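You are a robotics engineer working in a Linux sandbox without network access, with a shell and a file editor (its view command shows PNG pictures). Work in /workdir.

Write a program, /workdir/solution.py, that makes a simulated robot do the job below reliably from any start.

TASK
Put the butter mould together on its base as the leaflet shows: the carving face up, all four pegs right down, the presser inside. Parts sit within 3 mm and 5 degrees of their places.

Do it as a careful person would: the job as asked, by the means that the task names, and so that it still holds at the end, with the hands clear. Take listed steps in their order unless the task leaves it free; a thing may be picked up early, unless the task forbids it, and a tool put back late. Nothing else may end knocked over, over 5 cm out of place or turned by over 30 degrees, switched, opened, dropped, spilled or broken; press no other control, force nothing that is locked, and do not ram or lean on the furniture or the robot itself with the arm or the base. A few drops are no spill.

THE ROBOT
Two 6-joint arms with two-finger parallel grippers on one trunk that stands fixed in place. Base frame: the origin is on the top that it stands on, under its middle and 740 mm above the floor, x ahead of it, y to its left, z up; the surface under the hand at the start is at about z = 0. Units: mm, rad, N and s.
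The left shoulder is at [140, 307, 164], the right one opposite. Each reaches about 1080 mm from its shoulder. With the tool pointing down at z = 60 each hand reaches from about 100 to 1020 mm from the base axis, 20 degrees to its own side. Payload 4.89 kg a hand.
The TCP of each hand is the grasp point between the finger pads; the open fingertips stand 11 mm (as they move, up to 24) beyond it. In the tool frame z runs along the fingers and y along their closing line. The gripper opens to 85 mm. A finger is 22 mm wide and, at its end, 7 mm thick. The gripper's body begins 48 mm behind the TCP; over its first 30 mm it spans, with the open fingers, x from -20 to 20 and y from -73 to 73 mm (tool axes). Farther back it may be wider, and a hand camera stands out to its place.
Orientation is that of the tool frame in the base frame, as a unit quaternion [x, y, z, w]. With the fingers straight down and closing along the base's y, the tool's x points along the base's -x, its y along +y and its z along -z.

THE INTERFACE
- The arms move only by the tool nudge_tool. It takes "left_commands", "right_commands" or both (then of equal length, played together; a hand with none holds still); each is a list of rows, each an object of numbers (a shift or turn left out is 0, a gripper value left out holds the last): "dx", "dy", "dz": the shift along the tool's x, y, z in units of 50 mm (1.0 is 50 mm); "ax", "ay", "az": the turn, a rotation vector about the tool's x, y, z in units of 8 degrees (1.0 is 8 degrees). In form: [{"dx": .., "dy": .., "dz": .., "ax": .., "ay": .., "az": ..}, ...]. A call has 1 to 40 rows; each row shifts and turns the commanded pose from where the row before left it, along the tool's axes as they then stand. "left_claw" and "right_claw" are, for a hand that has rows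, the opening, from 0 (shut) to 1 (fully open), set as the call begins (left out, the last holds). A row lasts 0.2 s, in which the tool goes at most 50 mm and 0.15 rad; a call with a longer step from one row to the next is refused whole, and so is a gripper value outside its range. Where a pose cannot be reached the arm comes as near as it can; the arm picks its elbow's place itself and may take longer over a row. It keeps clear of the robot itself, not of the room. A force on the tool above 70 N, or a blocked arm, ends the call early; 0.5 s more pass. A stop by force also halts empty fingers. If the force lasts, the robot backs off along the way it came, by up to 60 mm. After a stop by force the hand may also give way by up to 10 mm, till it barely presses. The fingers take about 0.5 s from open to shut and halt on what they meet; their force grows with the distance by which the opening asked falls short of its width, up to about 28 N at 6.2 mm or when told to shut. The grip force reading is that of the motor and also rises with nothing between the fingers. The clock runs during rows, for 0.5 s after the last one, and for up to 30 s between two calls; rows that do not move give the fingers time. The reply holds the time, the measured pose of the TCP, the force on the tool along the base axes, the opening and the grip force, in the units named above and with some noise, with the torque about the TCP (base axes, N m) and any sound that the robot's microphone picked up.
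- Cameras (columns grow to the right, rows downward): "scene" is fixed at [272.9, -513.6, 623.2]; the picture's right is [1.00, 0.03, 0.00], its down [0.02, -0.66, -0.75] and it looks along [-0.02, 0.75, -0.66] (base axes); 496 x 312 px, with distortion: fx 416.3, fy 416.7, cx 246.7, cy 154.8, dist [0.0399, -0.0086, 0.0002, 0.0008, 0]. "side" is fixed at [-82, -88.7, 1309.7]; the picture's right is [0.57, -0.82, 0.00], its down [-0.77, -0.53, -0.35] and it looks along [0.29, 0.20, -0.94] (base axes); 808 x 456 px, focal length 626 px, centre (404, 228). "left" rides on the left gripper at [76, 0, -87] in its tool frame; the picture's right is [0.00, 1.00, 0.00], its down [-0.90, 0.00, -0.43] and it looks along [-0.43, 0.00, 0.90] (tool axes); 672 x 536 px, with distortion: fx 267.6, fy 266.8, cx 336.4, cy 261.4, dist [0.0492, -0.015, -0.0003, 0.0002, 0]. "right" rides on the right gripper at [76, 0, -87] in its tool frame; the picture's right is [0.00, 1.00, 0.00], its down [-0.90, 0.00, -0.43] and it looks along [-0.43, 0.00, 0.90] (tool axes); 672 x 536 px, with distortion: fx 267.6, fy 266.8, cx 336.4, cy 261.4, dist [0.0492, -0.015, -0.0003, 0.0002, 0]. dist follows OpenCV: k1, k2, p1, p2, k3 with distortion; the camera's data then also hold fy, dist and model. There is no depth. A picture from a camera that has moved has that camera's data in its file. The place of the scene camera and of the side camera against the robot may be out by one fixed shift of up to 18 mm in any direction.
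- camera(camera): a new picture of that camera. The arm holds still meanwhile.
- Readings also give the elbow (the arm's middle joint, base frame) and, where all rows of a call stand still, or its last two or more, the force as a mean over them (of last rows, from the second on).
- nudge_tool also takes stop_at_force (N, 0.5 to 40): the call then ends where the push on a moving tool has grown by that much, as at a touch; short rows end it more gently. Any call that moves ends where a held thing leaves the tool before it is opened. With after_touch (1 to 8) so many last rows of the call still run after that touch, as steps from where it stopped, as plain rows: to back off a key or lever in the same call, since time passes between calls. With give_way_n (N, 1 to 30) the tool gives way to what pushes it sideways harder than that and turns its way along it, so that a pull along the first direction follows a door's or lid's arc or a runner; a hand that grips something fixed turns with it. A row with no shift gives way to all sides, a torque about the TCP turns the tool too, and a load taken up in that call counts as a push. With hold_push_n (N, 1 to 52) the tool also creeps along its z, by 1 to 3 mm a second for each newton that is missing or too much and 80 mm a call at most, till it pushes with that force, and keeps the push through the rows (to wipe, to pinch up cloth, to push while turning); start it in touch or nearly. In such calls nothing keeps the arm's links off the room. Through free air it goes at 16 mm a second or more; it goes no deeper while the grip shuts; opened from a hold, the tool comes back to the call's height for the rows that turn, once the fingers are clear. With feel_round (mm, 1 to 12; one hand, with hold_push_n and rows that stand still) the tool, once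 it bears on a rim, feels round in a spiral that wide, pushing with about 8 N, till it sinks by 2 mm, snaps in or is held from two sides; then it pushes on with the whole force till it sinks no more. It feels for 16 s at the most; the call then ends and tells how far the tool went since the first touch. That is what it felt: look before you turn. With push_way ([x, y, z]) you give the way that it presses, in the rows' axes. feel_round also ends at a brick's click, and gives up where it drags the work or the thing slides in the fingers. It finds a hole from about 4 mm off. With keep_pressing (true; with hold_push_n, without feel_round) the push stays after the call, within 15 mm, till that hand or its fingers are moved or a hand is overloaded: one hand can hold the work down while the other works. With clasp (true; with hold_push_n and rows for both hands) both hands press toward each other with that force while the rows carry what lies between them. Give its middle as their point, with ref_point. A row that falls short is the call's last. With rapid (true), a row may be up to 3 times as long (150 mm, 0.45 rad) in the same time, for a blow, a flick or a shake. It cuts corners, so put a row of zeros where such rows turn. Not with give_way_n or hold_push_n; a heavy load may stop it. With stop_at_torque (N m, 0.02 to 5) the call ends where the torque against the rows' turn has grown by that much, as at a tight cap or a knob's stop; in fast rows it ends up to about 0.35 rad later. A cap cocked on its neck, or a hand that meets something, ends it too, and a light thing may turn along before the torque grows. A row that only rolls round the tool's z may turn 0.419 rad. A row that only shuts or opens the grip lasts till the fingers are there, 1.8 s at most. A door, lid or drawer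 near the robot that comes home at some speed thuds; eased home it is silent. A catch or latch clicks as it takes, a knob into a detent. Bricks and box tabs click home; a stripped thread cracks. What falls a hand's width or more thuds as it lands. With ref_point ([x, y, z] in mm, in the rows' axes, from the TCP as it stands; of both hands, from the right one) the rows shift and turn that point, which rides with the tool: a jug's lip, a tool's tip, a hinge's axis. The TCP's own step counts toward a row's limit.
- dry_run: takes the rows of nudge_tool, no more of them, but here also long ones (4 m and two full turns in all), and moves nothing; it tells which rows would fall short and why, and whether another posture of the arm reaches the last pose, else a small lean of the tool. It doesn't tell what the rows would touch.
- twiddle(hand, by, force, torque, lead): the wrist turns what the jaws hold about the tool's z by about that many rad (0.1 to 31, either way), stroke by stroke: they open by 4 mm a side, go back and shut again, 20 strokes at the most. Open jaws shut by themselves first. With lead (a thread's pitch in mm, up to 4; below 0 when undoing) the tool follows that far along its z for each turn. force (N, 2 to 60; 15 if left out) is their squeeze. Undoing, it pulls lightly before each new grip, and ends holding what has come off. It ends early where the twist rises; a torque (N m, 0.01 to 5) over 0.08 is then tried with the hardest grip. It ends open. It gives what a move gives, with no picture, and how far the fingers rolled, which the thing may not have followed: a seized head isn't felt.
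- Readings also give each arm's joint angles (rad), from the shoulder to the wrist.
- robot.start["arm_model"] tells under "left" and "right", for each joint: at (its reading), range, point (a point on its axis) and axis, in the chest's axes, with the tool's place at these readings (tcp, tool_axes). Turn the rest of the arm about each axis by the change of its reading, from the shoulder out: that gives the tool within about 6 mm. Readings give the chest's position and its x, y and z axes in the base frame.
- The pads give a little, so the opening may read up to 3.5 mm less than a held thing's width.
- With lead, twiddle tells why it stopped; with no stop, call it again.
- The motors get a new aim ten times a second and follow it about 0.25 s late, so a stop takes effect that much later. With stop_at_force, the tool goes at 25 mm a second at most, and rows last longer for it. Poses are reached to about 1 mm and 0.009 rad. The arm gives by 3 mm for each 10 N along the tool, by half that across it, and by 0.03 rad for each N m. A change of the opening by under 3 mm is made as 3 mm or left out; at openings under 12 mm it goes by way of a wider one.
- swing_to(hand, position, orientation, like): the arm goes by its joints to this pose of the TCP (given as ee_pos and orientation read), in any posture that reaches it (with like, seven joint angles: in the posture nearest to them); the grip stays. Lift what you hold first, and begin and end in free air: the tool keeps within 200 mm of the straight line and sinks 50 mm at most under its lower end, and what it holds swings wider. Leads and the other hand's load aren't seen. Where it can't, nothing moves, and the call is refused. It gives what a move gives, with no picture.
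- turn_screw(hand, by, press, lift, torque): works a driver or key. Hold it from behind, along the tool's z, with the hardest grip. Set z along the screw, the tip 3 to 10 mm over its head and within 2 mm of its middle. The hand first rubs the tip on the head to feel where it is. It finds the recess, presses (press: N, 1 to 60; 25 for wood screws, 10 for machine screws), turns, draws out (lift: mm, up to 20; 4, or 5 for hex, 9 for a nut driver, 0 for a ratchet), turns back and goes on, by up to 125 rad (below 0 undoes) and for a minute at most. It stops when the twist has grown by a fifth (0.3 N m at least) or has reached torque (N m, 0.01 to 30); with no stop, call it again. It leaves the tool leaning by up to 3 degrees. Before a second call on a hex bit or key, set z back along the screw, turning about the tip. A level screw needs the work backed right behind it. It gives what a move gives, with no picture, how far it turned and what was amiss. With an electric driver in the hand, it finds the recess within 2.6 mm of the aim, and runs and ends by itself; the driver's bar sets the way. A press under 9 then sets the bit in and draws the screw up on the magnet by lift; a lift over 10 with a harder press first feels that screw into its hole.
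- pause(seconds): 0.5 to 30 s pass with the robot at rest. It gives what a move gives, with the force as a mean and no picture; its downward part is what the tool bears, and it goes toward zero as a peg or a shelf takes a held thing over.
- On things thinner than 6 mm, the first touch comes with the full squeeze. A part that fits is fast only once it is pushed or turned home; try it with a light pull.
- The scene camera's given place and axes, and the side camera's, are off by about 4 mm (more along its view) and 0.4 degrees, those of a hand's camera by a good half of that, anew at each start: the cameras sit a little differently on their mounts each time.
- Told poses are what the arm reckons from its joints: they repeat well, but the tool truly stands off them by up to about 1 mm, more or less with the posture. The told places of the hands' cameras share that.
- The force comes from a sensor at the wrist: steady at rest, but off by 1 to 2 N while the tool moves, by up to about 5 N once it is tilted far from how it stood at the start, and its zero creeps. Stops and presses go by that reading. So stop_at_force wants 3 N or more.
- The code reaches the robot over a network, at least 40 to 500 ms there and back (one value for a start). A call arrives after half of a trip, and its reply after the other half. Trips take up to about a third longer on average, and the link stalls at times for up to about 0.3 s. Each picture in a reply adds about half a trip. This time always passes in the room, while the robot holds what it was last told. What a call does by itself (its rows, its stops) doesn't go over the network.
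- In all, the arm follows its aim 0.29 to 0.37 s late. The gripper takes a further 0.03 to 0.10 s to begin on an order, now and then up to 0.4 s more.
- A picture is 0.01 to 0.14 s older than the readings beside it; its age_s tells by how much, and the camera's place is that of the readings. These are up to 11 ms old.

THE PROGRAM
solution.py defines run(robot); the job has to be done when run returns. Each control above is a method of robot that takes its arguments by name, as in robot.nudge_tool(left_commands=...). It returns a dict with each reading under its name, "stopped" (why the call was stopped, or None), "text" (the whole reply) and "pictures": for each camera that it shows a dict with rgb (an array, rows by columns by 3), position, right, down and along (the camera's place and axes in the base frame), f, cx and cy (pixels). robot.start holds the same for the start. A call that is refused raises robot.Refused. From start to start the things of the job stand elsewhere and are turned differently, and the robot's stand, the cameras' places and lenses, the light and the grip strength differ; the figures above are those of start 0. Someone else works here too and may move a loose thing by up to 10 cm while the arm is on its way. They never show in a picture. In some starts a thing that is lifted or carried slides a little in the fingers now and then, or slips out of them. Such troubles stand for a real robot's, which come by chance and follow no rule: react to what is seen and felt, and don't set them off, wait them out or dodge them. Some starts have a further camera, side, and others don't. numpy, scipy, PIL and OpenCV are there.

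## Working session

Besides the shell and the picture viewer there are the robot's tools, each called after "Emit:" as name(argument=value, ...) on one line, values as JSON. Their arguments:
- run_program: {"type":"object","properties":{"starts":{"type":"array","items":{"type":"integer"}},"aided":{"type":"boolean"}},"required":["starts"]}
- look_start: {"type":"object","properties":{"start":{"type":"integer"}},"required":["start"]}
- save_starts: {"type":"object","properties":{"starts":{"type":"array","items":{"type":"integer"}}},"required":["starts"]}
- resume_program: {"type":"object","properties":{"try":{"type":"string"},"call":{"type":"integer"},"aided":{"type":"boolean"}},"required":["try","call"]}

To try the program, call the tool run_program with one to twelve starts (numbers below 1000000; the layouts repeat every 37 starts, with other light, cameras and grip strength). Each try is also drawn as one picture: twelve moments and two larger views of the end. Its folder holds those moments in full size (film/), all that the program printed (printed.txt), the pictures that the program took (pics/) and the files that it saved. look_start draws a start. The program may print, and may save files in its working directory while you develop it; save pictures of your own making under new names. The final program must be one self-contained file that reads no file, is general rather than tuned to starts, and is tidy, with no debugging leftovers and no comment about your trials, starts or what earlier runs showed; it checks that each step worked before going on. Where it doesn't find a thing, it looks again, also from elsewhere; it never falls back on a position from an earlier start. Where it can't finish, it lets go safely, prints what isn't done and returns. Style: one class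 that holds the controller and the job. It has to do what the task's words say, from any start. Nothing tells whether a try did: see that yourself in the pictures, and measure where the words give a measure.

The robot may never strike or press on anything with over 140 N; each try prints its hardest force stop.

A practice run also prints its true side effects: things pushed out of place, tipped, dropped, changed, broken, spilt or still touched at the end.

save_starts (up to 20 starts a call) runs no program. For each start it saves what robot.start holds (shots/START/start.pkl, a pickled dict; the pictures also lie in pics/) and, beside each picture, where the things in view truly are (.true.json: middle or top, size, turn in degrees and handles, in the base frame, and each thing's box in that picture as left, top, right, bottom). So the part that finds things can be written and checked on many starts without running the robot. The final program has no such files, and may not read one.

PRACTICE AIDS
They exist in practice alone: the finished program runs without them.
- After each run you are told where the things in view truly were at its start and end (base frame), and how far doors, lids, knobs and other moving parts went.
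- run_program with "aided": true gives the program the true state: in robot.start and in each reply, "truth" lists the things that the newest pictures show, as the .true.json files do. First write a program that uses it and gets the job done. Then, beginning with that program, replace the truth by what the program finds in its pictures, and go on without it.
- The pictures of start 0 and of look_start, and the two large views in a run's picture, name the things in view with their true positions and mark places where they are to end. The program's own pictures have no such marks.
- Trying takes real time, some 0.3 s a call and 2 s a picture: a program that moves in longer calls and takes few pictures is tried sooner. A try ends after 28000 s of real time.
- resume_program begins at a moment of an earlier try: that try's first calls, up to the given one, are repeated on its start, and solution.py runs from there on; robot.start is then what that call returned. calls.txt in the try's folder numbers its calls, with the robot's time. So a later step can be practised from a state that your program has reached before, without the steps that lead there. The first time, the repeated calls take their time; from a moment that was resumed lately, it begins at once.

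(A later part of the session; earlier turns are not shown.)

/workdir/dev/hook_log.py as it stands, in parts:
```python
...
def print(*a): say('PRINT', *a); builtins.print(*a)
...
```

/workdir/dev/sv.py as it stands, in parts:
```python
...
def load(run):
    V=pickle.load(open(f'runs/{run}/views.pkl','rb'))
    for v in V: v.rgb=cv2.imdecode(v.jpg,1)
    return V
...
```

```bash
cd /workdir; cat src/f_motion.py src/g_seeing.py; cat dev/hook_log.py
```

```text
# ---------------------------------------------------------------------------------------------
# The controller and the job

THINGS = ["base", "peg block", "presser", "plate"] + 2 * ["side board"] + 2 * ["end board"] + 4 * ["peg"]
ORDER = ["plate", "end board", "side board", "peg", "presser"]
TABLE, BACK_WALL, UNSEEN = box(2000, 2000, (-50, 0)), box((690, 900), 2000, 2000), box((440, 900), 2000, (0, 275))
# Views of the whole table for the right hand: x, y, z, yaw and pitch in degrees
TOUR = [(340, -380, 350, 90, 0), (330, -100, 350, 90, 10), (480, -150, 350, 170, -15),
        (230, -120, 350, 20, 0), (330, -330, 350, 0, 10), (200, -60, 380, 150, 5)]
# A part goes in with one corner first, which is then slid against the rim before the rest follows.
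# Its waypoints: x and y toward that corner, height above the seat, pitch and roll in degrees.
ENTRIES = {
    "plate": [(-1.5, -1.5, 11, 1.9, 3.5), (-1.5, -1.5, 5.6, 1.9, 3.5), (1, 1, 5.6, 1.9, 3.5), (0.6, 0.6, 1.5, 0, 0)],
    "end board": [(-1.5, -1.8, 14, 0, 0), (-1.5, -1.8, 7, 0, 0), (-1.5, 0.3, 7, 0, 0), (-1.5, 0.3, 4.5, 3, 0),
                  (1.2, 0.3, 4.5, 3, 0), (0.7, 0.3, 1.5, 0, 0)],
    "side board": [(-1.5, -1.8, 35, 3, 0), (-1.5, -1.8, 27.5, 3, 0), (1.2, -1.8, 27.5, 3, 0), (0.6, -1.8, 22, 0, 0),
                   (0, -1.8, 8, 0, 0), (0, 0.3, 8, 0, 0), (0, 0.3, 1.5, 0, 0)],
    "peg": [(0, 0, 68, 0, 0), (0, 0, 43, 0, 0), (0, 0, 15, 0, 0)],
    "presser": [(-1.5, -1.5, 53, 1.9, 3.5), (-1.5, -1.5, 46.6, 1.9, 3.5), (1, 1, 46.6, 1.9, 3.5),
                (0.6, 0.6, 42, 0, 0), (0, 0, 36, 0, 0)],
}
HOME = (0, 0, -3.5, 0, 0)
# Spreads, about the tool's axes, of a part that was just gripped and of one that stayed put in the fingers
GRIPPED, HELD = np.array([0.7, 0.4, 0.3, 0.01, 0.01, 0.005]), np.array([0.2, 0.2, 0.3, 0.005, 0.006, 0.005])
# A held part slides by its weight, and it turns between the pads only where it meets something.
SLIDES = [(flat_pose(0, 0, drop), HELD * [1, 1, 10, 1, 0.7, 1]) for drop in np.arange(-5, 13, 2.5)]
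TURNS = [(make_pose(turn=(0, sign * angle, 0)), HELD * [1.5, 1, 1.5, 1, 8, 1])
         for angle in (0.03, 0.08, 0.14, 0.2) for sign in SIGNS]
SEEN, SURE = 0.6, 0.78
TRIES, MOST_STEPS, MOST_TROUBLES = 9, 120, 24


class MouldBuilder:
    def __init__(self, robot):
        self.robot = robot
        self.state = robot.start
        self.aim = {hand: self.tool(hand) for hand in HANDS}
        self.mount = {hand: CAMERA_MOUNT.copy() for hand in HANDS}
        self.camera_bias = {
            hand: robot.start["pictures"][hand]["position"] - (self.tool(hand) @ CAMERA_MOUNT)[:3, 3]
            for hand in HANDS}
        self.calibrated = False
        self.load = {hand: None for hand in HANDS}
        # A thing's pose is None while it is missing; its seat is its pose on the base once it is in place.
        self.things = [Record(kind=kind, pose=None, seat=None) for kind in THINGS]
        self.base, self.block = self.things[:2]
        self.leaflet = None
        links = arm_body("left", self.joints("left"))[1][0]
        self.wall = max(NEAREST_WALL, (links[:, :, 1].max(1) + LINK_RADII).max() + 20)
        self.focus = None
        self.reviews = 0
        self.caution = 0

    # Readings

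    def tool(self, hand):
        turn = Rotation.from_quat(self.state[hand + "_orientation"]).as_rotvec()
        return make_pose(self.state[hand + "_ee_pos"], turn)

    def joints(self, hand):
        return np.delete(self.state[hand + "_joint angles"], 2)

    def opening(self, hand):
        return float(np.clip(self.state[hand + "_width"], 0, FULL_OPENING))

    def balls(self, hand):
        """The hand as it is now, with what it holds, in the tool frame."""
        load = self.load[hand]
        own = hand_balls(self.opening(hand))
        return own if load is None else np.vstack([own, part_balls(load.kind, load.grip)])

    def standing(self, *left_out):
        """The things whose places are known and that no hand holds."""
        return [thing for thing in self.things
                if thing.pose is not None and not any(thing is other for other in (*left_out, *self.load.values()))]

    def obstacles(self, *left_out):
        room = [TABLE, BACK_WALL, BRACKET, box(2000, (self.wall, 2000), 2000)]
        return room + solid_of(self.standing(*left_out)) + (solid_of([self.leaflet]) if self.leaflet else [UNSEEN])

    def look(self, hand):
        picture = self.robot.camera(camera=hand)["pictures"][hand]
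        axes = Rotation.from_matrix(np.c_[picture["right"], picture["down"], picture["along"]])
        told = make_pose(picture["position"] - self.camera_bias[hand], axes.as_rotvec())
        tool = told @ inv(CAMERA_MOUNT)
        return prepare(Record(
            hand=hand, tool=tool, camera=tool @ self.mount[hand], rgb=np.asarray(picture["rgb"]),
            focal=np.array([picture["f"], picture.get("fy", picture["f"])]),
            centre=np.array([picture["cx"], picture["cy"]]) - 0.5, dist=picture.get("dist", np.zeros(5)),
            opening=self.opening(hand), joints={h: self.joints(h) for h in HANDS}))

    # Moving

    def lead(self, hand, poses, opening=None, **options):
        """Leads the tool through the poses, a row for each; tells whether it got to the last."""
        if opening is not None:
            options[hand + "_claw"] = float(np.clip(opening / FULL_OPENING, 0, 1))
        for first in range(0, len(poses), 40):
            start, batch = self.aim[hand], poses[first:first + 40]
            self.state = self.robot.nudge_tool(**{hand + "_commands": rows_along(start, batch)}, **options)
            reached, stopped = self.tool(hand), self.state["stopped"] or ""
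            length, angle = gap_between(batch[-1], reached)
            arrived = not stopped and length < 8 and angle < 0.04
            self.aim[hand] = batch[-1] if arrived else reached
            if "on the row's line" in stopped:
                passed = [pose for a, b in zip([start, *batch], batch) for pose in straight(a, b, 0.2)]
                self.aim[hand] = min(passed, key=lambda pose: norm((pose - reached)[:3, 3]))
            self.check_loads()
            if not arrived:
                return False
        return True

    def check_loads(self):
        for hand, part in self.load.items():
            if part is not None and self.opening(hand) < max(2.5, part.grasp.width - 6):
                self.focus = self.tool(hand)[:3, 3]
                self.load[hand] = part.pose = None
                raise RuntimeError(f"the {part.kind} slipped out of the {hand} hand")

    def glide(self, hand, poses):
        """Moves through free air, rests, and checks the reckoned aim against the readings."""
        if not self.lead(hand, poses + 2 * poses[-1:]):
            self.caution = min(self.caution + 10, 40)
            raise RuntimeError(f"the {hand} arm was stopped on its way")
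        strayed = gap_between(self.aim[hand], self.tool(hand))[0] > 2.5
        self.aim[hand] = blend(self.aim[hand], self.tool(hand), 1.0 if strayed else 0.15)

    def go(self, hand, *goals, step=20.0):
        self.glide(hand, [pose for a, b in zip([self.aim[hand], *goals], goals) for pose in straight(a, b, step)])

    def grope(self, hand, goal, step, force=5.0):
        """A slow, straight move that ends at a touch; tells whether the way was free."""
        return self.lead(hand, straight(self.aim[hand], goal, step), stop_at_force=force)

    def set_fingers(self, hand, opening):
        self.lead(hand, [self.aim[hand]] * 4, opening)

    def rise(self, hand):
        lacking = CRUISE_HEIGHT - bottom(placed(self.aim[hand], self.balls(hand)))
        if lacking > 2:
            self.go(hand, raised(self.aim[hand], lacking), step=15)

    def follow(self, hand, way):
        """Moves along joint waypoints in rows that are as long as is allowed."""
        poses = [self.aim[hand]]
        for a, b in zip(way, way[1:]):
            joints = joint_line(a, b, 10.0)
            tools, kept = arm_body(hand, joints)[0], 0
            for i in range(1, len(tools)):
                length, angle = gap_between(poses[-1], tools[i])
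                if length > 36 or angle > 0.1 or np.abs(joints[i] - joints[kept]).max() > 0.12 or i == len(tools) - 1:
                    poses += straight(poses[-1], tools[i], 49)
                    kept = i
            poses.append(poses[-1])
        self.glide(hand, poses[1:])

    def way_to(self, hand, goal, other_joints):
        """A way for the arm that stays at cruising height and clear of everything."""
        balls, boxes = self.balls(hand), self.obstacles()

        def spare(joints):
            gap, lowest = room_gap(hand, joints, balls, boxes)
            body = body_gap(hand, joints, other_joints, balls) - self.caution
            return np.min([body, gap - 15, lowest - CRUISE_HEIGHT + 5], axis=0)

        return find_way(self.joints(hand), goal, spare)

    def park(self, hand):
        ways = (self.way_to(hand, joints, self.joints(OTHER[hand])) for joints in parks(hand, self.obstacles()))
        way = next(filter(None, ways), None)
        if way:
            self.follow(hand, way)

    def travel(self, hand, path):
        """Brings the tool to the last pose of a path; tells whether there was a way.
        The other arm, if it is empty, first makes room for the whole path."""
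        other, balls, boxes = OTHER[hand], self.balls(hand), self.obstacles()
        needed = np.array([solve_arm(hand, pose) for pose in path])
        if np.isnan(needed).any() or room_gap(hand, needed[-1], balls, boxes)[0] < 0:
            return False
        rests = [self.joints(other), *([] if self.load[other] else parks(other, boxes))]
        gaps = np.array([body_gap(hand, needed, rest, balls).min() for rest in rests])
        for index in np.argsort(-np.minimum(gaps, 10 + self.caution), kind="stable")[:np.sum(gaps > -2)]:
            aside = self.way_to(other, rests[index], self.joints(hand)) if index else []
            way = None if aside is None else self.way_to(hand, needed[-1], rests[index])
            if way:
                if aside:
                    self.follow(other, aside)
                self.follow(hand, way)
                return True
        return False

    def go_to(self, hand, path):
        if not self.travel(hand, path):
            raise RuntimeError(f"the {hand} arm finds no way")

    # Finding and measuring

    def seated(self):
        return [thing for thing in self.things if thing.seat is not None]

    def free_seats(self, kind, *left_out):
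        """The places on the base that still wait for a part of this kind."""
        taken = [part.pose for part in self.standing(*left_out) if part.kind == kind and part.seat is not None]
        places = [self.base.pose @ seat for seat in seats(kind)] if kind in ORDER else []
        return [place for place in places if all(gap_between(place, pose)[0] > 15 for pose in taken)]

    def note_seat(self, part):
        """Decides by its measured pose whether a part sits in one of its places; a pegged one can't have left."""
        pegs = [peg for peg in self.seated() if peg.kind == "peg" and part.kind in ORDER[:3] and part.seat is not None]
        pegged = any(gap_between(peg.pose, part.pose)[0] < 80 for peg in pegs)
        part.seat = None
        for place in self.free_seats(part.kind, part):
            beside, above, lean = misfit(part.kind, place, part.pose)
            if pegged or beside < 3 and above < KINDS[part.kind].slack + 1 and lean < 0.07:
                part.seat = inv(self.base.pose) @ part.pose

    def move_base(self, pose):
        self.base.pose = pose
        for part in self.seated():
            part.pose = pose @ part.seat

    def refit(self, views, thing):
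        """Fits a thing where it is thought to be, and a little farther along its length."""
        others, spreads = self.standing(thing), STANDING if thing.seat is None else SEATED
        fit = fit_thing(views, thing.kind, thing.pose, others, spreads=spreads)
        if thing.kind == "peg":
            shifts = [] if thing.seat is None else [(0, 0, 5), (0, 0, 10)]
        else:
            shifts = [] if fit.agreement > 0.7 else [(0, 0, 0), (10, 0, 0), (-10, 0, 0)]
        return better_fit(fit, [fit_thing(views, thing.kind, thing.pose @ make_pose(shift), others,
                                          spreads=spreads, reaches=COARSE) for shift in shifts])

    def measure(self, view, thing):
        """Updates a thing's pose from a picture, which has to show it where it was expected."""
        self.focus = middle(thing)
        fit = self.refit([view], thing)
        if fit.agreement < 0.45 or gap_between(fit.pose, thing.pose)[0] > 8:
            raise RuntimeError(f"the {thing.kind} isn't where it was")
        thing.pose = fit.pose
        self.move_base(self.base.pose)

    def check_neighbours(self, view, part):
        for thing in self.standing(part):
            if thing.seat is None and thing.kind != "peg" and gap_between(thing.pose, part.pose)[0] < 220:
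                fit = fit_thing([view], thing.kind, thing.pose, self.standing(thing))
                if fit.count > 60 and fit.agreement < 0.3:
                    self.focus = middle(thing)
                    raise RuntimeError(f"the {thing.kind} isn't where it was")

    def measure_load(self, hand, spreads=HELD, changes=SLIDES):
        """Takes a picture, updates from it how the part lies in the fingers, and gives the rest of the picture."""
        part, view = self.load[hand], self.look(hand)
        pads = view.tool @ make_pose((0, 0, 12), (0, np.arctan2(-view.tool[2, 0], -view.tool[2, 2]), 0))

        def fit_from(change, spreads, reaches):
            return fit_thing([view], part.kind, pads @ change @ inv(pads) @ view.tool @ part.grip, self.standing(),
                             spreads=spreads, reaches=reaches, pivot=pads)

        fit = better_fit(fit_from(np.eye(4), spreads, NARROW), [fit_from(*change, FINE) for change in changes])
        if fit.agreement > 0.45:
            part.grip = inv(view.tool) @ fit.pose
        part.pose = view.tool @ part.grip
        for pose, half in solid_of([part]):
            blank(view, view.free, carry(pose, half * grid(SIGNS, SIGNS, SIGNS)))
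        return view

    def viewers(self):
        """The hands that can go and look: one that holds something has to stay over the table, so it goes itself."""
        return [hand for hand in HANDS if self.load[hand]] or HANDS

    def look_about(self, hand):
        return self.measure_load(hand) if self.load[hand] else self.look(hand)

    def tour(self):
        """Pictures of the whole table."""
        views = []
        for hand in self.viewers():
            if not self.load[hand]:
                self.set_fingers(hand, FULL_OPENING)
            self.park(OTHER[hand])
            side = MIRROR[hand][1]
            for x, y, z, yaw, pitch in TOUR:
                self.travel(hand, [tool_down(x, side * y, z, side * np.radians(yaw), np.radians(pitch))])
                views.append(self.look_about(hand))
        return views

    def look_round(self, place):
        """Pictures of a place from all sides, other ones each time, with the fingers beside it."""
        views = []
        for yaw in np.arange(6) * np.pi / 3 + 0.4 * self.reviews % 1:
            hands = sorted(self.viewers(), key=lambda hand: norm(self.tool(hand)[:3, 3] - place))
            for height, hand in itertools.product((210, 330), hands):
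                if self.travel(hand, [flat_pose(*place[:2], 0, yaw) @ tool_down(20, 0.7 * height, height)]):
                    views.append(self.look_about(hand))
                    break
        return views

    def confirm(self, views, thing):
        """Updates a thing from the pictures; false if they ought to show it there and don't."""
        if thing.pose is None:
            return False
        fit = self.refit(views, thing)
        if fit.count > 100 and fit.agreement > SEEN:
            thing.pose = fit.pose
            self.note_seat(thing)
        return fit.count <= 100 or fit.agreement > (0.4 if thing.seat is not None or thing.kind == "peg" else SEEN)

    def find_base(self, views, wood):
        if not self.confirm(views, self.base):
            pose, earlier = likely_poses(wood, "base", np.eye(4), 1)[0][1], self.base.pose
            if earlier is not None:
                pose = min((pose @ turn for turn in alike("base")), key=lambda pose: gap_between(pose, earlier)[1])
            riders = [Record(kind=part.kind, pose=pose @ part.seat) for part in self.seated()]
            fit = fit_thing(views, "base", pose, riders, reaches=COARSE, mounts=None if self.calibrated else self.mount)
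            if fit.agreement < 0.5:
                raise RuntimeError("the base isn't in sight")
            self.base.pose = fit.pose
        self.move_base(self.base.pose)

    def guesses(self, wood, kind):
        """Sets of scored poses in which a thing may be, the likelier ones first, each with their spreads."""
        in_block = [self.block.pose @ hole for hole in BLOCK_HOLES] if kind == "peg" and self.block.pose is not None else []
        others = [thing.pose for thing in self.standing() if thing.kind == kind]
        yield [(0.8, pose) for pose in in_block if all(gap_between(pose, p)[0] > 10 for p in others)], STANDING
        stances = [resting(kind, (np.radians(roll), 0, 0)) for roll in KINDS[kind].rolls]
        for stance in stances:
            yield likely_poses(wood, kind, stance, 4), STANDING
        yield [(0.8, pose) for pose in self.free_seats(kind)], SEATED

    def search(self, views, wood, kind):
        """The best fit for a missing thing of this kind."""
        best = Record(agreement=0, merit=-np.inf, pose=None)
        for poses, spreads in self.guesses(wood, kind):
            for score, pose in poses:
                fit = fit_thing(views, kind, pose, self.standing(), spreads=spreads)
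                fit.merit = fit.agreement + score / 2
                best = max(best, fit, key=lambda fit: fit.merit)
            if best.agreement > (0.5 if kind == "peg" else SURE):
                break
        if kind == "plate" and abs(best.pose[2, 2]) > 0.5:
            turned = best.pose @ flat_pose(0, 0, KINDS[kind].height) @ make_pose(turn=(np.pi, 0, 0))
            face_down, face_up = sorted((best.pose, turned), key=lambda pose: pose[2, 2])
            carving = fit_thing(views, "carving", face_up, self.standing(), spreads=SEATED / 10, reaches=NARROW)
            best.pose = face_up if carving.agreement > 0.35 else face_down
        return best

    def take_stock(self, views):
        """Checks the known things against the pictures and searches for the missing ones.
        Gives the likeliest place of one that isn't found, else None."""
        wood, hint = wood_map(views, self.leaflet), None
        self.find_base(views, wood)
        for thing in self.standing(self.base):
            if not self.confirm(views, thing):
                thing.pose = None
        erase(wood, self.standing())
        for thing in [thing for thing in self.things if thing.pose is None]:
            fit = self.search(views, wood, thing.kind)
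            if fit.agreement > (0.5 if thing.kind == "peg" else SEEN):
                thing.pose = fit.pose
                self.note_seat(thing)
                erase(wood, [thing])
            elif thing.seat is not None:
                thing.pose = self.base.pose @ thing.seat
            else:
                hint = middle(fit)
        return hint

    def survey(self):
        if self.leaflet is None:
            for hand in HANDS:
                self.go(hand, raised(self.aim[hand], max(5, TOUR[0][2] - self.aim[hand][2, 3])), step=40)
        views = self.tour()
        if self.leaflet is None or self.viewers() == HANDS:
            self.leaflet, self.wall = find_leaflet(views), max(self.wall, find_wall(views))
        hint = self.take_stock(views)
        if not self.calibrated:
            for thing, fit in zip(self.standing(), fit_things(views, self.standing(), [], mounts=self.mount)):
                thing.pose = fit.pose
            self.calibrated = True
        return hint

    def review(self):
        """Gets the hands clear and looks, near the focus and over the whole table, till all things are found."""
        self.clear_hands()
        for _ in range(4):
            place, self.focus = self.focus, None
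            self.reviews += 1
            views = [] if place is None else self.look_round(place)
            if len(views) < 3:
                self.focus = self.survey()
            else:
                self.take_stock(views)
            if all(thing.pose is not None for thing in self.things):
                return

import pickle, traceback, time, builtins
np.set_printoptions(suppress=True, linewidth=200, precision=2)
LOG = open('log.txt', 'w')
def say(*a): builtins.print(*a, file=LOG, flush=True)
def print(*a): say('PRINT', *a); builtins.print(*a)
def six(T): return np.r_[T[:3, 3], np.degrees(turn_of(T))]
class Spy:
    def __init__(s, r): s.r = r; s.start = r.start; s.Refused = r.Refused; s.n = 0; s.truth = r.start.get('truth')
    def __getattr__(s, name):
        f = getattr(s.r, name)
        def g(**k):
            o = f(**k); s.n += 1
            if o.get('truth'): s.truth = o['truth']
            if name not in ('camera', 'dry_run'):
                h = 'left' if 'left_commands' in k or k.get('hand') == 'left' else 'right'
                opts = {a[:7]: (round(b, 2) if isinstance(b, float) else b) for a, b in k.items() if 'commands' not in a}
                say(f"  #{s.n} t{o['t']:.1f} {h[0]} rows{len(k.get(h + '_commands', []))} {opts or ''} pos", np.array(o[h + '_ee_pos']), 'F', np.array(o[h + '_ft_force']), 'w %.1f g %.0f' % (o[h + '_width'], o[h + '_grasp_force']), (o['stopped'] or '')[8:70])
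                t = o['text']
                extra = [l for l in t.split('\n') if not l.startswith(('t:', 'left_', 'right_', 'chest', 'truth', 'left joints', 'right joints', 'stopped in', 'stops so far'))]
                if any(x.strip() for x in extra): say('      TEXT', ' | '.join(extra)[:300])
            return o
        return g
VIEWS = []
_fit = fit_thing
def lite(t): return Record(kind=t.kind, pose=t.pose, agreement=getattr(t, 'agreement', 0))
def fit_thing(views, kind, pose, others, **o):
    f = _fit(views, kind, pose, others, **o)
    if len(views) < 2 and o.get('reaches') is not COARSE and not ('pivot' in o and o['reaches'] is FINE):
        say(f'    fit v{views[-1].n} {kind} a{f.agreement:.2f} n{f.count} at', f.pose[:3, 3], 'step', six(inv(pose) @ f.pose))
        VIEWS[views[-1].n].fits.append((Record(kind=kind, pose=pose), f, [lite(t) for t in others], {k: v for k, v in o.items() if k != 'mounts'}))
    return f
_better = better_fit
def better_fit(fit, rivals):
    b = _better(fit, rivals)
    if b is not fit: say(f'    RIVAL {b.kind} a{fit.agreement:.2f}->{b.agreement:.2f} n{b.count}', six(inv(fit.pose) @ b.pose))
    return b
class Dev(MouldBuilder):
    def look(s, hand):
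        v = super().look(hand); v.n = len(VIEWS)
        w = Record(**{k: x for k, x in vars(v).items() if k not in ('image', 'free', 'wood', 'rgb')})
        w.jpg = cv2.imencode('.png', v.rgb)[1]; w.fits = []; w.truth = s.robot.truth; w.call = s.robot.n
        w.load = s.load[hand] and Record(kind=s.load[hand].kind, grip=s.load[hand].grip)
        VIEWS.append(w); say(f'  #{s.robot.n} look v{v.n}'); return v
    def sight(s, hand, seat, *a):
        t, h = super().sight(hand, seat, *a); say('    SIGHT', s.load[hand].kind, 'h %.1f' % h, six(inv(t) @ s.load[hand].pose)); return t, h
    def refit(s, views, thing, **o):
        f = super().refit(views, thing, **o)
        if len(views) > 1: say(f'    refit {thing.kind} a{f.agreement:.2f} n{f.count} at', middle(f), 'step', six(inv(thing.pose) @ f.pose))
        return f
    def search(s, views, wood, kind):
        f = super().search(views, wood, kind); say(f'    SEARCH {kind} a{f.agreement:.2f} m{f.merit:.2f} at', middle(f), 'up', f.pose[:3, 2]); return f
    def take_stock(s, views):
        say('STOCK views', [v.n for v in views]); t0 = time.time()
        STOCKS.append(Record(views=[v.n for v in views], things=[Record(kind=t.kind, pose=t.pose, seat=t.seat) for t in s.things], leaflet=s.leaflet, held=[i for i, t in enumerate(s.things) if any(t is u for u in s.load.values())], mount=dict(s.mount), calibrated=s.calibrated, focus=s.last_focus))
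        r = super().take_stock(views); say('   took %.0f s' % (time.time() - t0), 'missing', [t.kind for t in s.things if t.pose is None], 'undone', s.undone(), 'wall', s.wall); return r
    last_focus = None
    def look_round(s, place): s.last_focus = place; say('ROUND', place); return super().look_round(place)
    def note_seat(s, part):
        super().note_seat(part)
        for pl in s.free_seats(part.kind, part):
            m = misfit(part.kind, pl, part.pose)
            if m[0] < 20: say('    SEAT', part.kind, np.array(m) * [1, 1, 57.3], part.seat is not None)
STOCKS = []
def wrap(name):
    f = getattr(MouldBuilder, name)
    def g(s, *a, **k):
        say(name.upper(), *[x if isinstance(x, str) else x.kind if hasattr(x, 'kind') else f'w{x.width} c{x.cost} tilt{np.degrees(tilt(x.tool)):.0f}' for x in a if isinstance(x, (str, Record))])
        return f(s, *a, **k)
    setattr(Dev, name, g)
for n in ('take', 'put', 'survey', 'fetch', 'park', 'travel', 'set_down', 'hand_over', 'lay_down', 'review', 'relays'): wrap(n)
def dump():
    pickle.dump(VIEWS, open('views.pkl', 'wb')); pickle.dump(STOCKS, open('stocks.pkl', 'wb'))
MOST_TROUBLES = 6
def run(robot):
    m = Dev(Spy(robot))
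    try: m.build(); m.finish()
    except Exception:
        say(traceback.format_exc()); print(traceback.format_exc()[-120:])
    dump()
```

```bash
cd /workdir; ls runs | tail -8; ls runs/023_start23; cat dev/taps.sh; cat dev/sv.py | head -60; grep -n "" runs/023_start23/log.txt | sed -n '95,215p' | cut -c1-190
```

```text
022_start27
022_start7
023_start15
023_start2
023_start22
023_start23
023_start27
023_start7
calls.txt
film
film.png
log.txt
pics
printed.txt
solution.py
stocks.pkl
views.pkl
#!/bin/bash
for d in runs/$1*; do echo -n "${d#runs/}:"; grep -E "^TAKE|SIGHT|^PRINT|^SURVEY|^ROUND|^SET_DOWN|^HAND_OVER|^LAY|^PUT" $d/log.txt | awk '{if($1=="TAKE"){printf " | %s",substr($3,1,3)} else if($1=="PUT")n=0; else if($1=="SIGHT"){n++; if(n>2){for(i=1;i<NF;i++)if($i=="h")printf " %s",$(i+1)}} else if($1=="PRINT"){$1="";printf " [%s]",$0} else printf " %s",$1}'; echo; done
"""sv.py run v1 v2 ... [-z x0,y0,x1,y1,scale] [-n]: logged views with the fits drawn in"""
import sys; sys.path[:0]=['.','dev']
from core import *
import pickle
def load(run):
    V=pickle.load(open(f'runs/{run}/views.pkl','rb'))
    for v in V: v.rgb=cv2.imdecode(v.jpg,1)
    return V
def draw(v,crop=(0,0,672,440),k=1,marks=True,fits=None):
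    prepare(v); x0,y0,x1,y1=crop
    im=cv2.resize(v.rgb[y0:y1,x0:x1,::-1],None,fx=k,fy=k,interpolation=cv2.INTER_CUBIC).copy()
    im=np.clip(im*1.25,0,255).astype(np.uint8)
    if marks:
        for (t0,f,others,o),c in zip(fits or v.fits,[(0,255,0),(255,255,0),(0,255,255),(255,0,255)]*5):
            px=visible_edges(v,f.kind,f.pose,solid_of(others))[1]
            for p in ((px-[x0,y0]+.5)*k-.5): cv2.circle(im,(int(p[0]*8),int(p[1]*8)),4*int(k>1.5)+3,c,-1,cv2.LINE_AA,3)
    cv2.putText(im,f'v{v.n}',(4,16),0,.55,(255,255,255),1)
    return im
def sheet(ims,out='a.jpg',W=1400):
    n=max(1,W//ims[0].shape[1]); n=min(n,len(ims)); ims=ims+[ims[0]*0]*(-len(ims)%n)
    cv2.imwrite(out,np.vstack([np.hstack(ims[i:i+n]) for i in range(0,len(ims),n)]),[1,88])
if __name__=='__main__':
    a=sys.argv[1:]; crop=(0,0,672,440); k=1; marks='-n' not in a
    if not marks: a.remove('-n')
    if '-z' in a:
        i=a.index('-z'); z=[float(x) for x in a[i+1].split(',')]; crop=tuple(map(int,z[:4])); k=z[4]; del a[i:i+2]
    V=load(a[0]); sheet([draw(V[int(i)],crop,k,marks) for i in a[1:]])
95:  #50 look v17
96:    fit v17 plate a0.80 n148 at [341.11  94.61  18.72] step [-0.07  0.03  0.08 -0.01 -0.22 -0.02]
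97:    fit v17 base a0.94 n306 at [341.44  94.07   0.54] step [ 0.67 -0.1   0.03 -0.03 -0.03 -0.1 ]
98:    SIGHT plate h 0.3 [ 0.41 -0.47  0.18 -0.02 -0.16  0.22]
99:  #51 t133.6 r rows4 {'right_c': 0.78} pos [341.   94.6  43.2] F [0.  0.  0.5] w 66.1 g 0 
100:  #52 t135.6 r rows6  pos [340.9  94.3  78.8] F [ 0.8 -0.5  0.6] w 66.1 g 0 
101:  #53 look v18
102:    fit v18 base a0.93 n366 at [341.57  93.87   0.33] step [-0.17  0.16 -0.21 -0.    0.02 -0.01]
103:    fit v18 plate a0.89 n161 at [341.35  94.24  18.55] step [ 0.27 -0.31  0.22  0.2  -0.17  0.34]
104:    SEAT plate [0.73 0.49 0.27] True
105:  #54 t137.9 r rows6  pos [340.8  94.1 137.1] F [0.1 0.1 0.1] w 66.1 g 0 
106:FETCH end board
107:TAKE left end board w16 c0.0 tilt0
108:TRAVEL left
109:  #55 t146.9 r rows40  pos [ 232.9 -406.2  695. ] F [-0.3 -0.1  0.2] w 66.1 g 0 
110:  #56 t153.3 l rows28  pos [299.8 -35.4 143.7] F [-0.1  0.   0.4] w 85.0 g 0 
111:  #57 t155.6 l rows4 {'left_cl': 0.31} pos [299.9 -35.4 143.7] F [ 0.  -0.2  0.1] w 26.2 g 0 
112:  #58 look v19
113:    fit v19 base a0.97 n331 at [341.34  94.53   0.03] step [ 0.37 -0.6  -0.31 -0.01  0.03  0.02]
114:    fit v19 peg block a0.94 n149 at [ 399.55 -126.8     1.23] step [ 0.25  0.18  0.52 -0.04  0.04  0.11]
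115:    fit v19 end board a0.92 n128 at [300.46 -33.98   0.93] step [-0.3   0.62  0.28  0.02 -0.05  0.16]
116:  #59 t157.7 l rows5  pos [299.2 -35.   93.4] F [ 0.  -0.2  0.5] w 26.2 g 0 
117:  #60 look v20
118:    fit v20 end board a0.93 n129 at [300.57 -33.8    0.83] step [ 0.13  0.15 -0.1  -0.01 -0.06 -0.09]
119:  #61 t159.4 l rows3  pos [299.4 -35.2  87.8] F [-0.1 -0.1  0.2] w 26.2 g 0 
120:  #62 t162.8 l rows13 {'stop_at': 5.0} pos [300.  -35.2  58. ] F [ 0.2 -0.1  0.3] w 26.2 g 0 
121:  #63 t164.6 l rows4 {'left_cl': 0.0} pos [299.9 -35.1  58. ] F [-0.1  0.1  0.6] w 16.1 g 33 
122:  #64 look v21
123:    fit v21 end board a0.85 n104 at [300.71 -34.38   0.77] step [-0.11  0.07 -0.12  0.18 -0.11 -0.21]
124:  #65 t168.4 l rows13  pos [299.7 -35.1 177.7] F [-0.2  0.3 -0.8] w 16.1 g 33 
125:PUT left
126:TRAVEL left
127:  #66 t171.8 l rows13  pos [402.9  79.8 176.2] F [-0.5 -0.5 -0.6] w 16.1 g 33 
128:  #67 look v22
129:    fit v22 end board a0.87 n104 at [403.03  80.51 119.2 ] step [ 0.04 -0.   -0.04  0.04 -0.06 -0.11]
130:    fit v22 base a0.94 n422 at [341.42  93.65   0.72] step [ 0.1   0.24  0.39 -0.13  0.06 -0.02]
131:    SIGHT end board h 96.5 [ 0.28 -0.29 96.32  0.26 -0.13 -0.25]
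132:  #68 t174.4 l rows7  pos [403.   78.9 106.6] F [-0.3 -0.4  0.1] w 16.1 g 33 
133:  #69 look v23
134:    fit v23 end board a0.92 n104 at [403.52  79.37  49.71] step [ 0.03 -0.01 -0.03  0.02 -0.02 -0.07]
135:    fit v23 base a0.85 n347 at [341.27  93.88   0.63] step [ 0.19 -0.19 -0.09  0.03  0.1  -0.1 ]
136:    SIGHT end board h 26.9 [-0.99 -1.11 26.81  0.07 -0.06 -0.21]
137:  #70 t176.7 l rows5 {'stop_at': 5.0} pos [403.7  77.1  94.8] F [0.1 0.  0.2] w 16.1 g 33 
138:  #71 t178.8 l rows7 {'stop_at': 5.0} pos [403.7  77.2  87.6] F [-0.1 -0.3  0.2] w 16.1 g 33 
139:  #72 t180.2 l rows3 {'stop_at': 5.0} pos [401.8  78.1  87.4] F [ 0.  -0.5  0. ] w 16.1 g 33 
140:  #73 t184.8 l rows19 {'stop_at': 5.0} pos [402.5  80.9  85.7] F [ 0.  -0.7 -0.1] w 16.1 g 33 
141:  #74 t186.2 l rows3 {'stop_at': 5.0} pos [403.3  83.9  85.4] F [-0.4 -1.8 -0.2] w 16.1 g 33 
142:  #75 t190.8 l rows19 {'stop_at': 5.0} pos [402.   80.5  82. ] F [-0.1 -0.4 -0.2] w 16.1 g 33 
143:  #76 t192.8 l rows6 {'stop_at': 5.0} pos [402.2  80.2  79.6] F [ 0.2 -0.3  0. ] w 16.1 g 33 in row 6 (left hand): the force on the tool changed by as much
144:  #77 look v24
145:    fit v24 end board a0.91 n95 at [402.7   81.11  22.68] step [ 0.08 -0.02 -0.04  0.02 -0.07 -0.01]
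146:    RIVAL end board a0.91->0.92 n105 [-0.94  0.01  0.29 -0.02  1.32 -0.01]
147:    fit v24 base a0.87 n316 at [341.27  93.99   0.71] step [ 0.03 -0.11  0.07  0.1   0.04  0.03]
148:    SIGHT end board h 0.8 [-0.63  0.13 -0.05 -0.03  1.02  0.23]
149:  #78 t194.7 l rows3  pos [402.2  80.2  79.6] F [0.3 0.  0.1] w 16.1 g 33 
150:  #79 t196.5 l rows4 {'left_cl': 0.27} pos [403.   79.6  79.8] F [-0.1 -0.3 -0.1] w 22.8 g 0 
151:  #80 t198.5 l rows6  pos [402.3  80.  116.3] F [-0.2  0.1 -0.5] w 22.8 g 0 
152:  #81 look v25
153:    fit v25 base a0.87 n354 at [341.34  94.02   0.73] step [-0.06 -0.04  0.03 -0.07  0.02  0.01]
154:    fit v25 end board a0.86 n120 at [402.98  81.05  22.84] step [ 0.29 -0.1  -0.23  0.24 -0.36  0.3 ]
155:    SEAT end board [0.54 0.1  0.43] True
156:  #82 t200.4 l rows4  pos [402.4  80.  144.4] F [-0.3  0.  -0.2] w 22.8 g 0 
157:FETCH end board
158:TAKE left end board w16 c0.0 tilt0
159:TRAVEL left
160:  #83 t203.5 l rows11  pos [ 482.1 -196.   143.1] F [-0.2  0.3  0.1] w 22.8 g 0 
161:  #84 t205.1 l rows4 {'left_cl': 0.31} pos [ 482.2 -196.   143. ] F [-0.1  0.1  0. ] w 25.9 g 0 
162:  #85 look v26
163:    fit v26 peg block a0.80 n158 at [ 399.15 -126.66    0.64] step [ 0.35  0.59 -0.07 -0.02  0.   -0.01]
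164:    fit v26 end board a0.93 n125 at [ 483.04 -195.12    1.29] step [ 0.39  0.22  0.19 -0.   -0.01 -0.12]
165:  #86 t207.2 l rows5  pos [ 482.2 -196.    94.2] F [-0.1  0.2  0.7] w 25.9 g 0 
166:  #87 look v27
167:    fit v27 end board a0.96 n128 at [ 483.08 -194.88    0.97] step [ 0.22 -0.1  -0.32  0.01 -0.01  0.06]
168:  #88 t208.9 l rows3  pos [ 482.2 -196.1   88.1] F [-0.1  0.1  0.3] w 25.9 g 0 
169:  #89 t212.3 l rows13 {'stop_at': 5.0} pos [ 482.4 -195.4   58. ] F [-0.1 -0.6  0.8] w 25.9 g 0 
170:  #90 t214.1 l rows4 {'left_cl': 0.0} pos [ 482.4 -195.4   58. ] F [-0.7 -0.4  0.7] w 16.1 g 32 
171:  #91 look v28
172:    fit v28 end board a0.87 n104 at [ 482.49 -195.08    1.2 ] step [-0.02  0.08 -0.06  0.18 -0.04 -0.08]
173:  #92 t217.8 l rows13  pos [ 482.3 -196.1  177.7] F [-0.2 -0.4 -0.6] w 16.1 g 32 
174:PUT left
175:TRAVEL left
176:  #93 t221.4 l rows14  pos [279.4 107.8 176.9] F [ 0.2 -0.3 -0.4] w 16.1 g 33 
177:  #94 look v29
178:    fit v29 end board a0.65 n103 at [279.41 107.71 119.75] step [-0.39 -0.22 -0.32 -0.06 -0.02 -0.02]
179:    RIVAL end board a0.65->0.80 n102 [ 0.4   0.14 -2.99  0.04  0.03 -0.  ]
180:    fit v29 base a0.95 n328 at [341.18  93.87   0.81] step [ 0.13  0.18  0.07 -0.07 -0.03  0.19]
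181:    SIGHT end board h 94.3 [ 1.46 -0.09 94.24  0.35  0.03 -0.2 ]
182:  #95 t224.1 l rows7  pos [278.7 106.2 109.4] F [ 0.1 -0.6  0.1] w 16.1 g 32 
183:  #96 look v30
184:    fit v30 end board a0.83 n102 at [279.12 106.44  49.01] step [ 0.05  0.03 -0.04  0.   -0.02 -0.03]
185:    fit v30 base a0.85 n262 at [341.32  93.9    0.64] step [-0.13 -0.06 -0.16  0.03 -0.01 -0.12]
186:    SIGHT end board h 26.7 [-0.63  0.24 26.65  0.04  0.06 -0.1 ]
187:  #97 t226.3 l rows5 {'stop_at': 5.0} pos [276.1 105.4  97.2] F [-0.2 -0.2 -0.2] w 16.1 g 33 
188:  #98 t228.6 l rows8 {'stop_at': 5.0} pos [276.2 105.4  90.3] F [-0.2 -0.6  0. ] w 16.1 g 33 
189:  #99 t230.0 l rows3 {'stop_at': 5.0} pos [278.6 105.1  90.1] F [-0.2 -0.5  0. ] w 16.1 g 32 
190:  #100 t234.6 l rows19 {'stop_at': 5.0} pos [279.1 108.2  88.1] F [-0.3 -0.1 -0.3] w 16.1 g 32 
191:  #101 t236.0 l rows3 {'stop_at': 5.0} pos [279.8 111.5  88.2] F [-1.1 -2.6  0.2] w 16.1 g 32 
192:  #102 t240.6 l rows19 {'stop_at': 5.0} pos [279.4 107.8  84.8] F [ 0.  -0.2 -0.5] w 16.1 g 33 
193:  #103 t242.5 l rows6 {'stop_at': 5.0} pos [279.  107.2  82.9] F [0.3 0.2 0.8] w 16.1 g 33 in row 6 (left hand): the force on the tool changed by as much
194:  #104 look v31
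195:    fit v31 end board a0.88 n94 at [279.47 107.41  22.64] step [ 0.07  0.01 -0.05 -0.04 -0.05 -0.01]
196:    fit v31 base a0.77 n221 at [341.36  94.32   0.55] step [ 0.05 -0.41 -0.09  0.06  0.01 -0.15]
197:    SIGHT end board h 0.4 [-0.26  0.17  0.37 -0.05  0.05  0.01]
198:  #105 t244.4 l rows3  pos [278.5 107.5  83. ] F [ 0.4 -0.5 -0.1] w 16.1 g 33 
199:  #106 t246.2 l rows4 {'left_cl': 0.27} pos [278.5 107.5  82.9] F [ 0.2 -0.1 -0.1] w 22.8 g 0 
200:  #107 t248.2 l rows6  pos [278.1 107.7 119.3] F [-0.5  0.1 -0.3] w 22.8 g 0 
201:  #108 look v32
202:    fit v32 base a0.85 n268 at [341.54  94.05   0.65] step [-0.23  0.23  0.09  0.08  0.02 -0.11]
203:    fit v32 end board a0.91 n120 at [279.65 107.35  22.49] step [-0.2   0.2   0.14 -0.21 -0.32 -0.28]
204:    SEAT end board [0.5  0.42 0.38] True
205:  #109 t250.1 l rows4  pos [278.  107.7 144.4] F [ 0.1 -0.1  0. ] w 22.8 g 0 
206:FETCH side board
207:TAKE right side board w16 c5.0 tilt30
208:TRAVEL right
209:  #110 t263.0 l rows34  pos [104.5 586.7 695.9] F [-0.4  0.1  0.3] w 22.8 g 0 
210:  #111 t271.8 r rows40  pos [259.1 231.6 214.3] F [-0.7  0.9 -1.4] w 66.1 g 0 
211:  #112 t274.2 r rows8  pos [104.6 256.4 145.1] F [-1.5  1.  -0.4] w 66.1 g 0 
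212:  #113 t276.0 r rows4 {'right_c': 0.31} pos [104.6 256.4 145. ] F [-1.1  0.9 -0.5] w 25.9 g 0 
213:  #114 look v33
214:    fit v33 side board a0.87 n172 at [273.98 436.43  -0.27] step [-0.2  -0.96 -0.04 -0.02  0.   -0.19]
215:    fit v33 side board a0.90 n154 at [144.38 292.93   0.2 ] step [ 0.01  0.24  0.15  0.   -0.01 -0.01]
```

```bash
cd /workdir; python dev/sv.py 023_start23 25 26 29 30 31 32 -n; cat > /tmp/q.py <<'E'
import sys; sys.path[:0]=['.','dev']
from core import *
import pickle
V=pickle.load(open('runs/023_start23/views.pkl','rb'))
for i in (25,26,27,28,29,30,31,32):
    print(i,[(t['name'],np.round(t['centre'],1).tolist(),t.get('tilt')) for t in V[i].truth if 'end' in t['name']])
E
python /tmp/q.py
```

```text
25 [('end board', [402.0, 81.0, 50.0], 0), ('end board', [483.0, -195.0, 28.0], 0)]
26 [('end board', [402.0, 81.0, 50.0], 0), ('end board', [483.0, -195.0, 28.0], 0)]
27 [('end board', [402.0, 81.0, 50.0], 0), ('end board', [483.0, -195.0, 28.0], 0)]
28 [('end board', [402.0, 81.0, 50.0], 0), ('end board', [482.0, -195.0, 28.0], 0)]
29 [('end board', [402.0, 81.0, 50.0], 0), ('end board', [279.0, 108.0, 144.0], 0)]
30 [('end board', [402.0, 81.0, 50.0], 0), ('end board', [279.0, 107.0, 76.0], 0)]
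31 [('end board', [384.0, 86.0, 40.0], 90), ('end board', [279.0, 108.0, 50.0], 1)]
32 [('end board', [384.0, 86.0, 40.0], 90), ('end board', [279.0, 108.0, 50.0], 0)]
```

View /workdir/a.jpg

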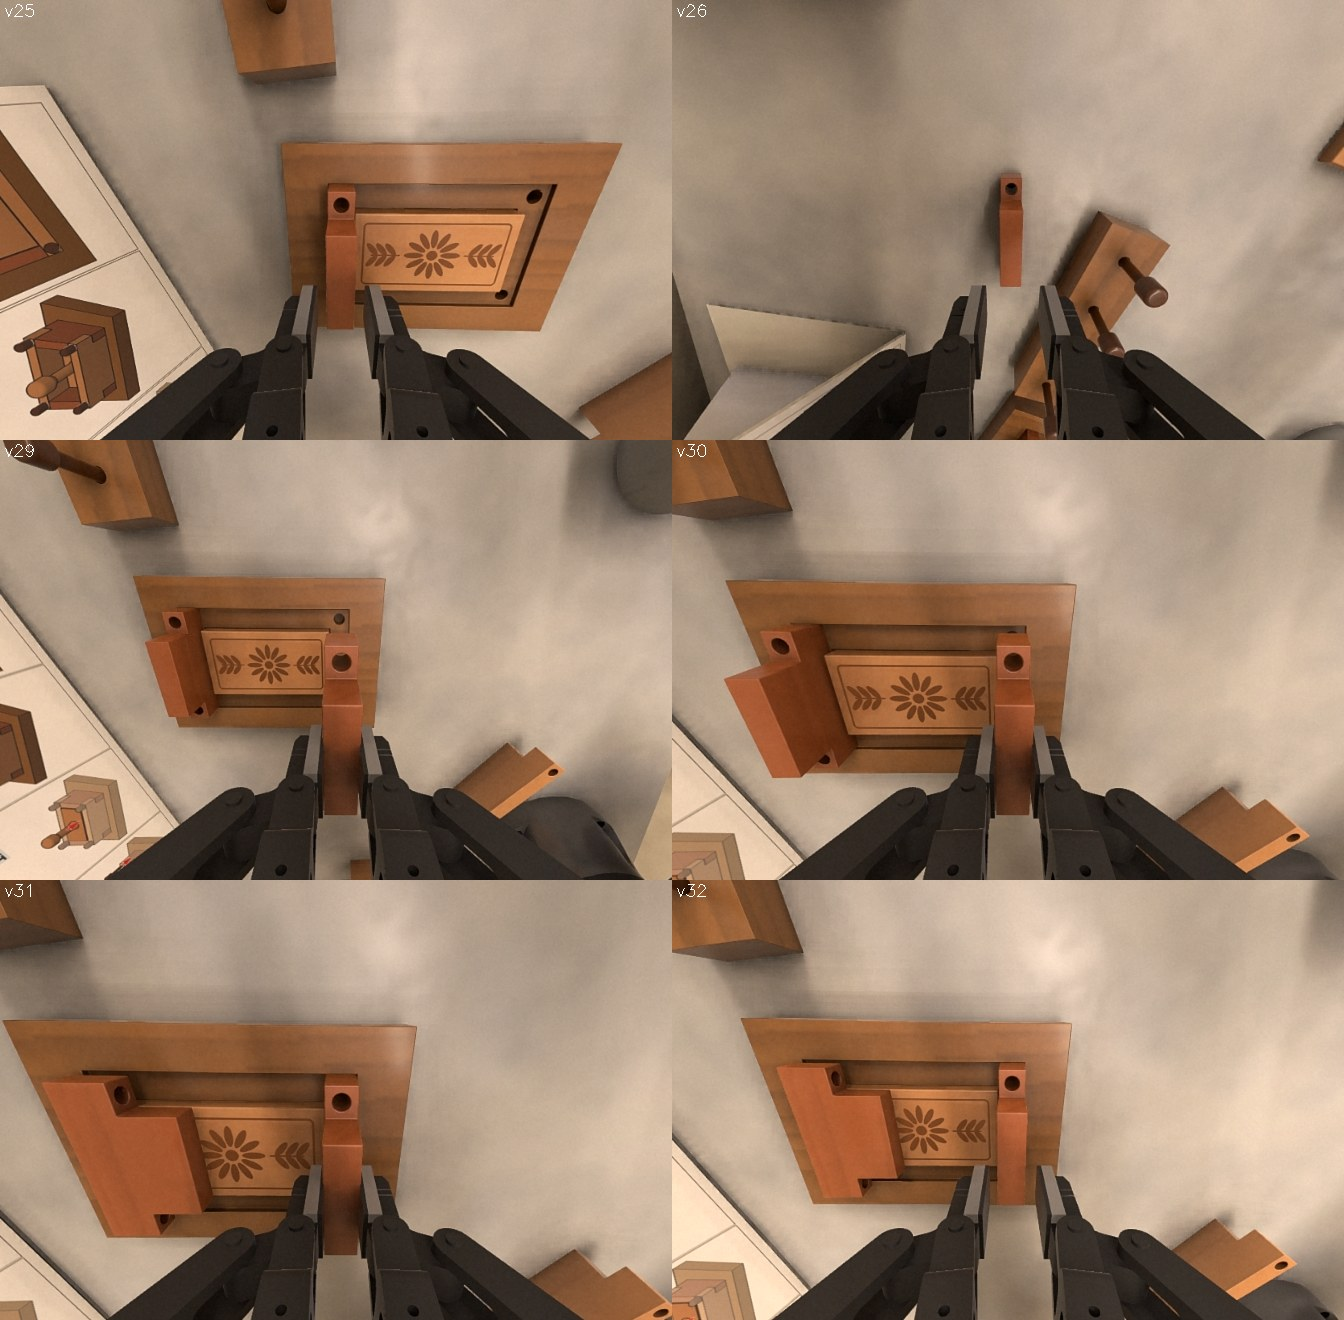

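```bash
cd /workdir; for d in runs/*; do if [ -f $d/log.txt ]; then n=$(grep -c "^TAKE" $d/log.txt); s=$(grep -h -B1 -E "^PRINT.*(slipped|dropped|lost)" $d/log.txt | cut -c1-110 | tr '\n' '|'); echo "${d#runs/} takes=$n $s"; fi; done | awk '{ if (NF>2) print; else {c++; split($2,a,"="); t+=a[2]} } END {print c, "runs without slips, takes", t}'; grep -h "TEXT" runs/02[0-3]*/log.txt | sed 's/[0-9.-]\+/N/g' | sort | uniq -c | sort -rn | head; sh dev/taps.sh 023
```

```text
017_start12 takes=6       TEXT heard: thud|PRINT the side board slipped out of the left hand|--|      TEXT heard: thud|PRINT the side board slipped out of the left hand|
023_start7 takes=12       TEXT heard: thud|PRINT the plate slipped out of the right hand|
34 runs without slips, takes 164
      8       TEXT the right upper arm leant on something, up to N N
      6       TEXT left hand out of reach, approached as far as the arm can: row N (row N: the arm would meet the other arm; short by N mm and N rad)
      4       TEXT the right tool went since the first touch: [N, N, N]
      1       TEXT right hand out of reach, approached as far as the arm can: row N (row N: the arm would meet the other arm; short by N mm and N rad)
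      1       TEXT heard: thud
023_start15: SURVEY | pla [ the plate isn't where it was] ROUND SURVEY | pla 0.1 | end 0.4 | end 0.5 | sid -0.6 | sid 27.8 12.7 12.0 -0.1 | peg 0.5 | peg 65.3 64.6 0.4 | peg 0.3 | peg 0.4 | pre -0.3 ROUND [ The mould is put together.]
023_start2: SURVEY | pla 0.8 | end -0.3 | end 1.0 | sid -0.1 | sid 0.8 | peg -0.3 | peg -0.3 | peg -0.5 | peg -0.6 | pre [ the presser isn't where it was] ROUND | pre -1.2 ROUND [ The mould is put together.]
023_start22: SURVEY | pla 0.4 | end 4.5 4.9 7.1 0.4 | end 0.1 | sid -0.2 | sid 0.9 | peg 0.0 | peg -0.6 | peg -0.0 | peg -0.0 | pre 2.2 ROUND [ The mould is put together.]
023_start23: SURVEY | pla 0.3 | end 0.8 | end 0.4 | sid 25.2 30.5 26.1 34.4 28.4 28.6 25.1 26.6 [ the side board doesn't go into its place] ROUND 28.0 27.0 27.2 26.6 33.5 27.3 34.9 27.5 [ the side board doesn't go into its place] ROUND 24.4 24.4 24.3 27.1 24.7 24.8 24.8 25.0 [ the side board doesn't go into its place] ROUND 14.3 14.4 14.2 14.4 14.2 14.1 14.6 14.0 [ the side board doesn't go into its place] ROUND 16.5 16.3 16.7 16.1 16.4 16.8 16.1 16.8 [ the side board doesn't go into its place] ROUND 10.8 11.6 10.5 11.2 11.2 10.4 11.6 10.8 [ the side board doesn't go into its place] ROUND 8.4 7.7 8.1 11.9 7.5 8.2 7.5 7.8 [ the side board doesn't go into its place] LAY_DOWN [ the side board had to be put down] [ Not in place: side board, peg, presser]
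023_start27: SURVEY | pla SET_DOWN | pla 0.7 | end 7.9 4.4 4.1 0.1 | end 0.3 | sid -0.0 | sid 0.4 | peg 0.0 | peg -0.2 | peg 0.5 | peg -2.8 | pre 3.5 0.8 ROUND [ The mould is put together.]
023_start7: SURVEY | pla [ the plate slipped out of the right hand] ROUND SURVEY | pla 0.6 | end 0.1 [ the end board isn't seen to sit right] ROUND SURVEY | end 1.4 | sid -0.1 | sid 1.4 | peg 1.2 | peg 0.5 | peg 1.6 | peg [ the presser isn't where it was] ROUND | peg -0.4 | pre -0.3 ROUND [ The mould is put together.]
```

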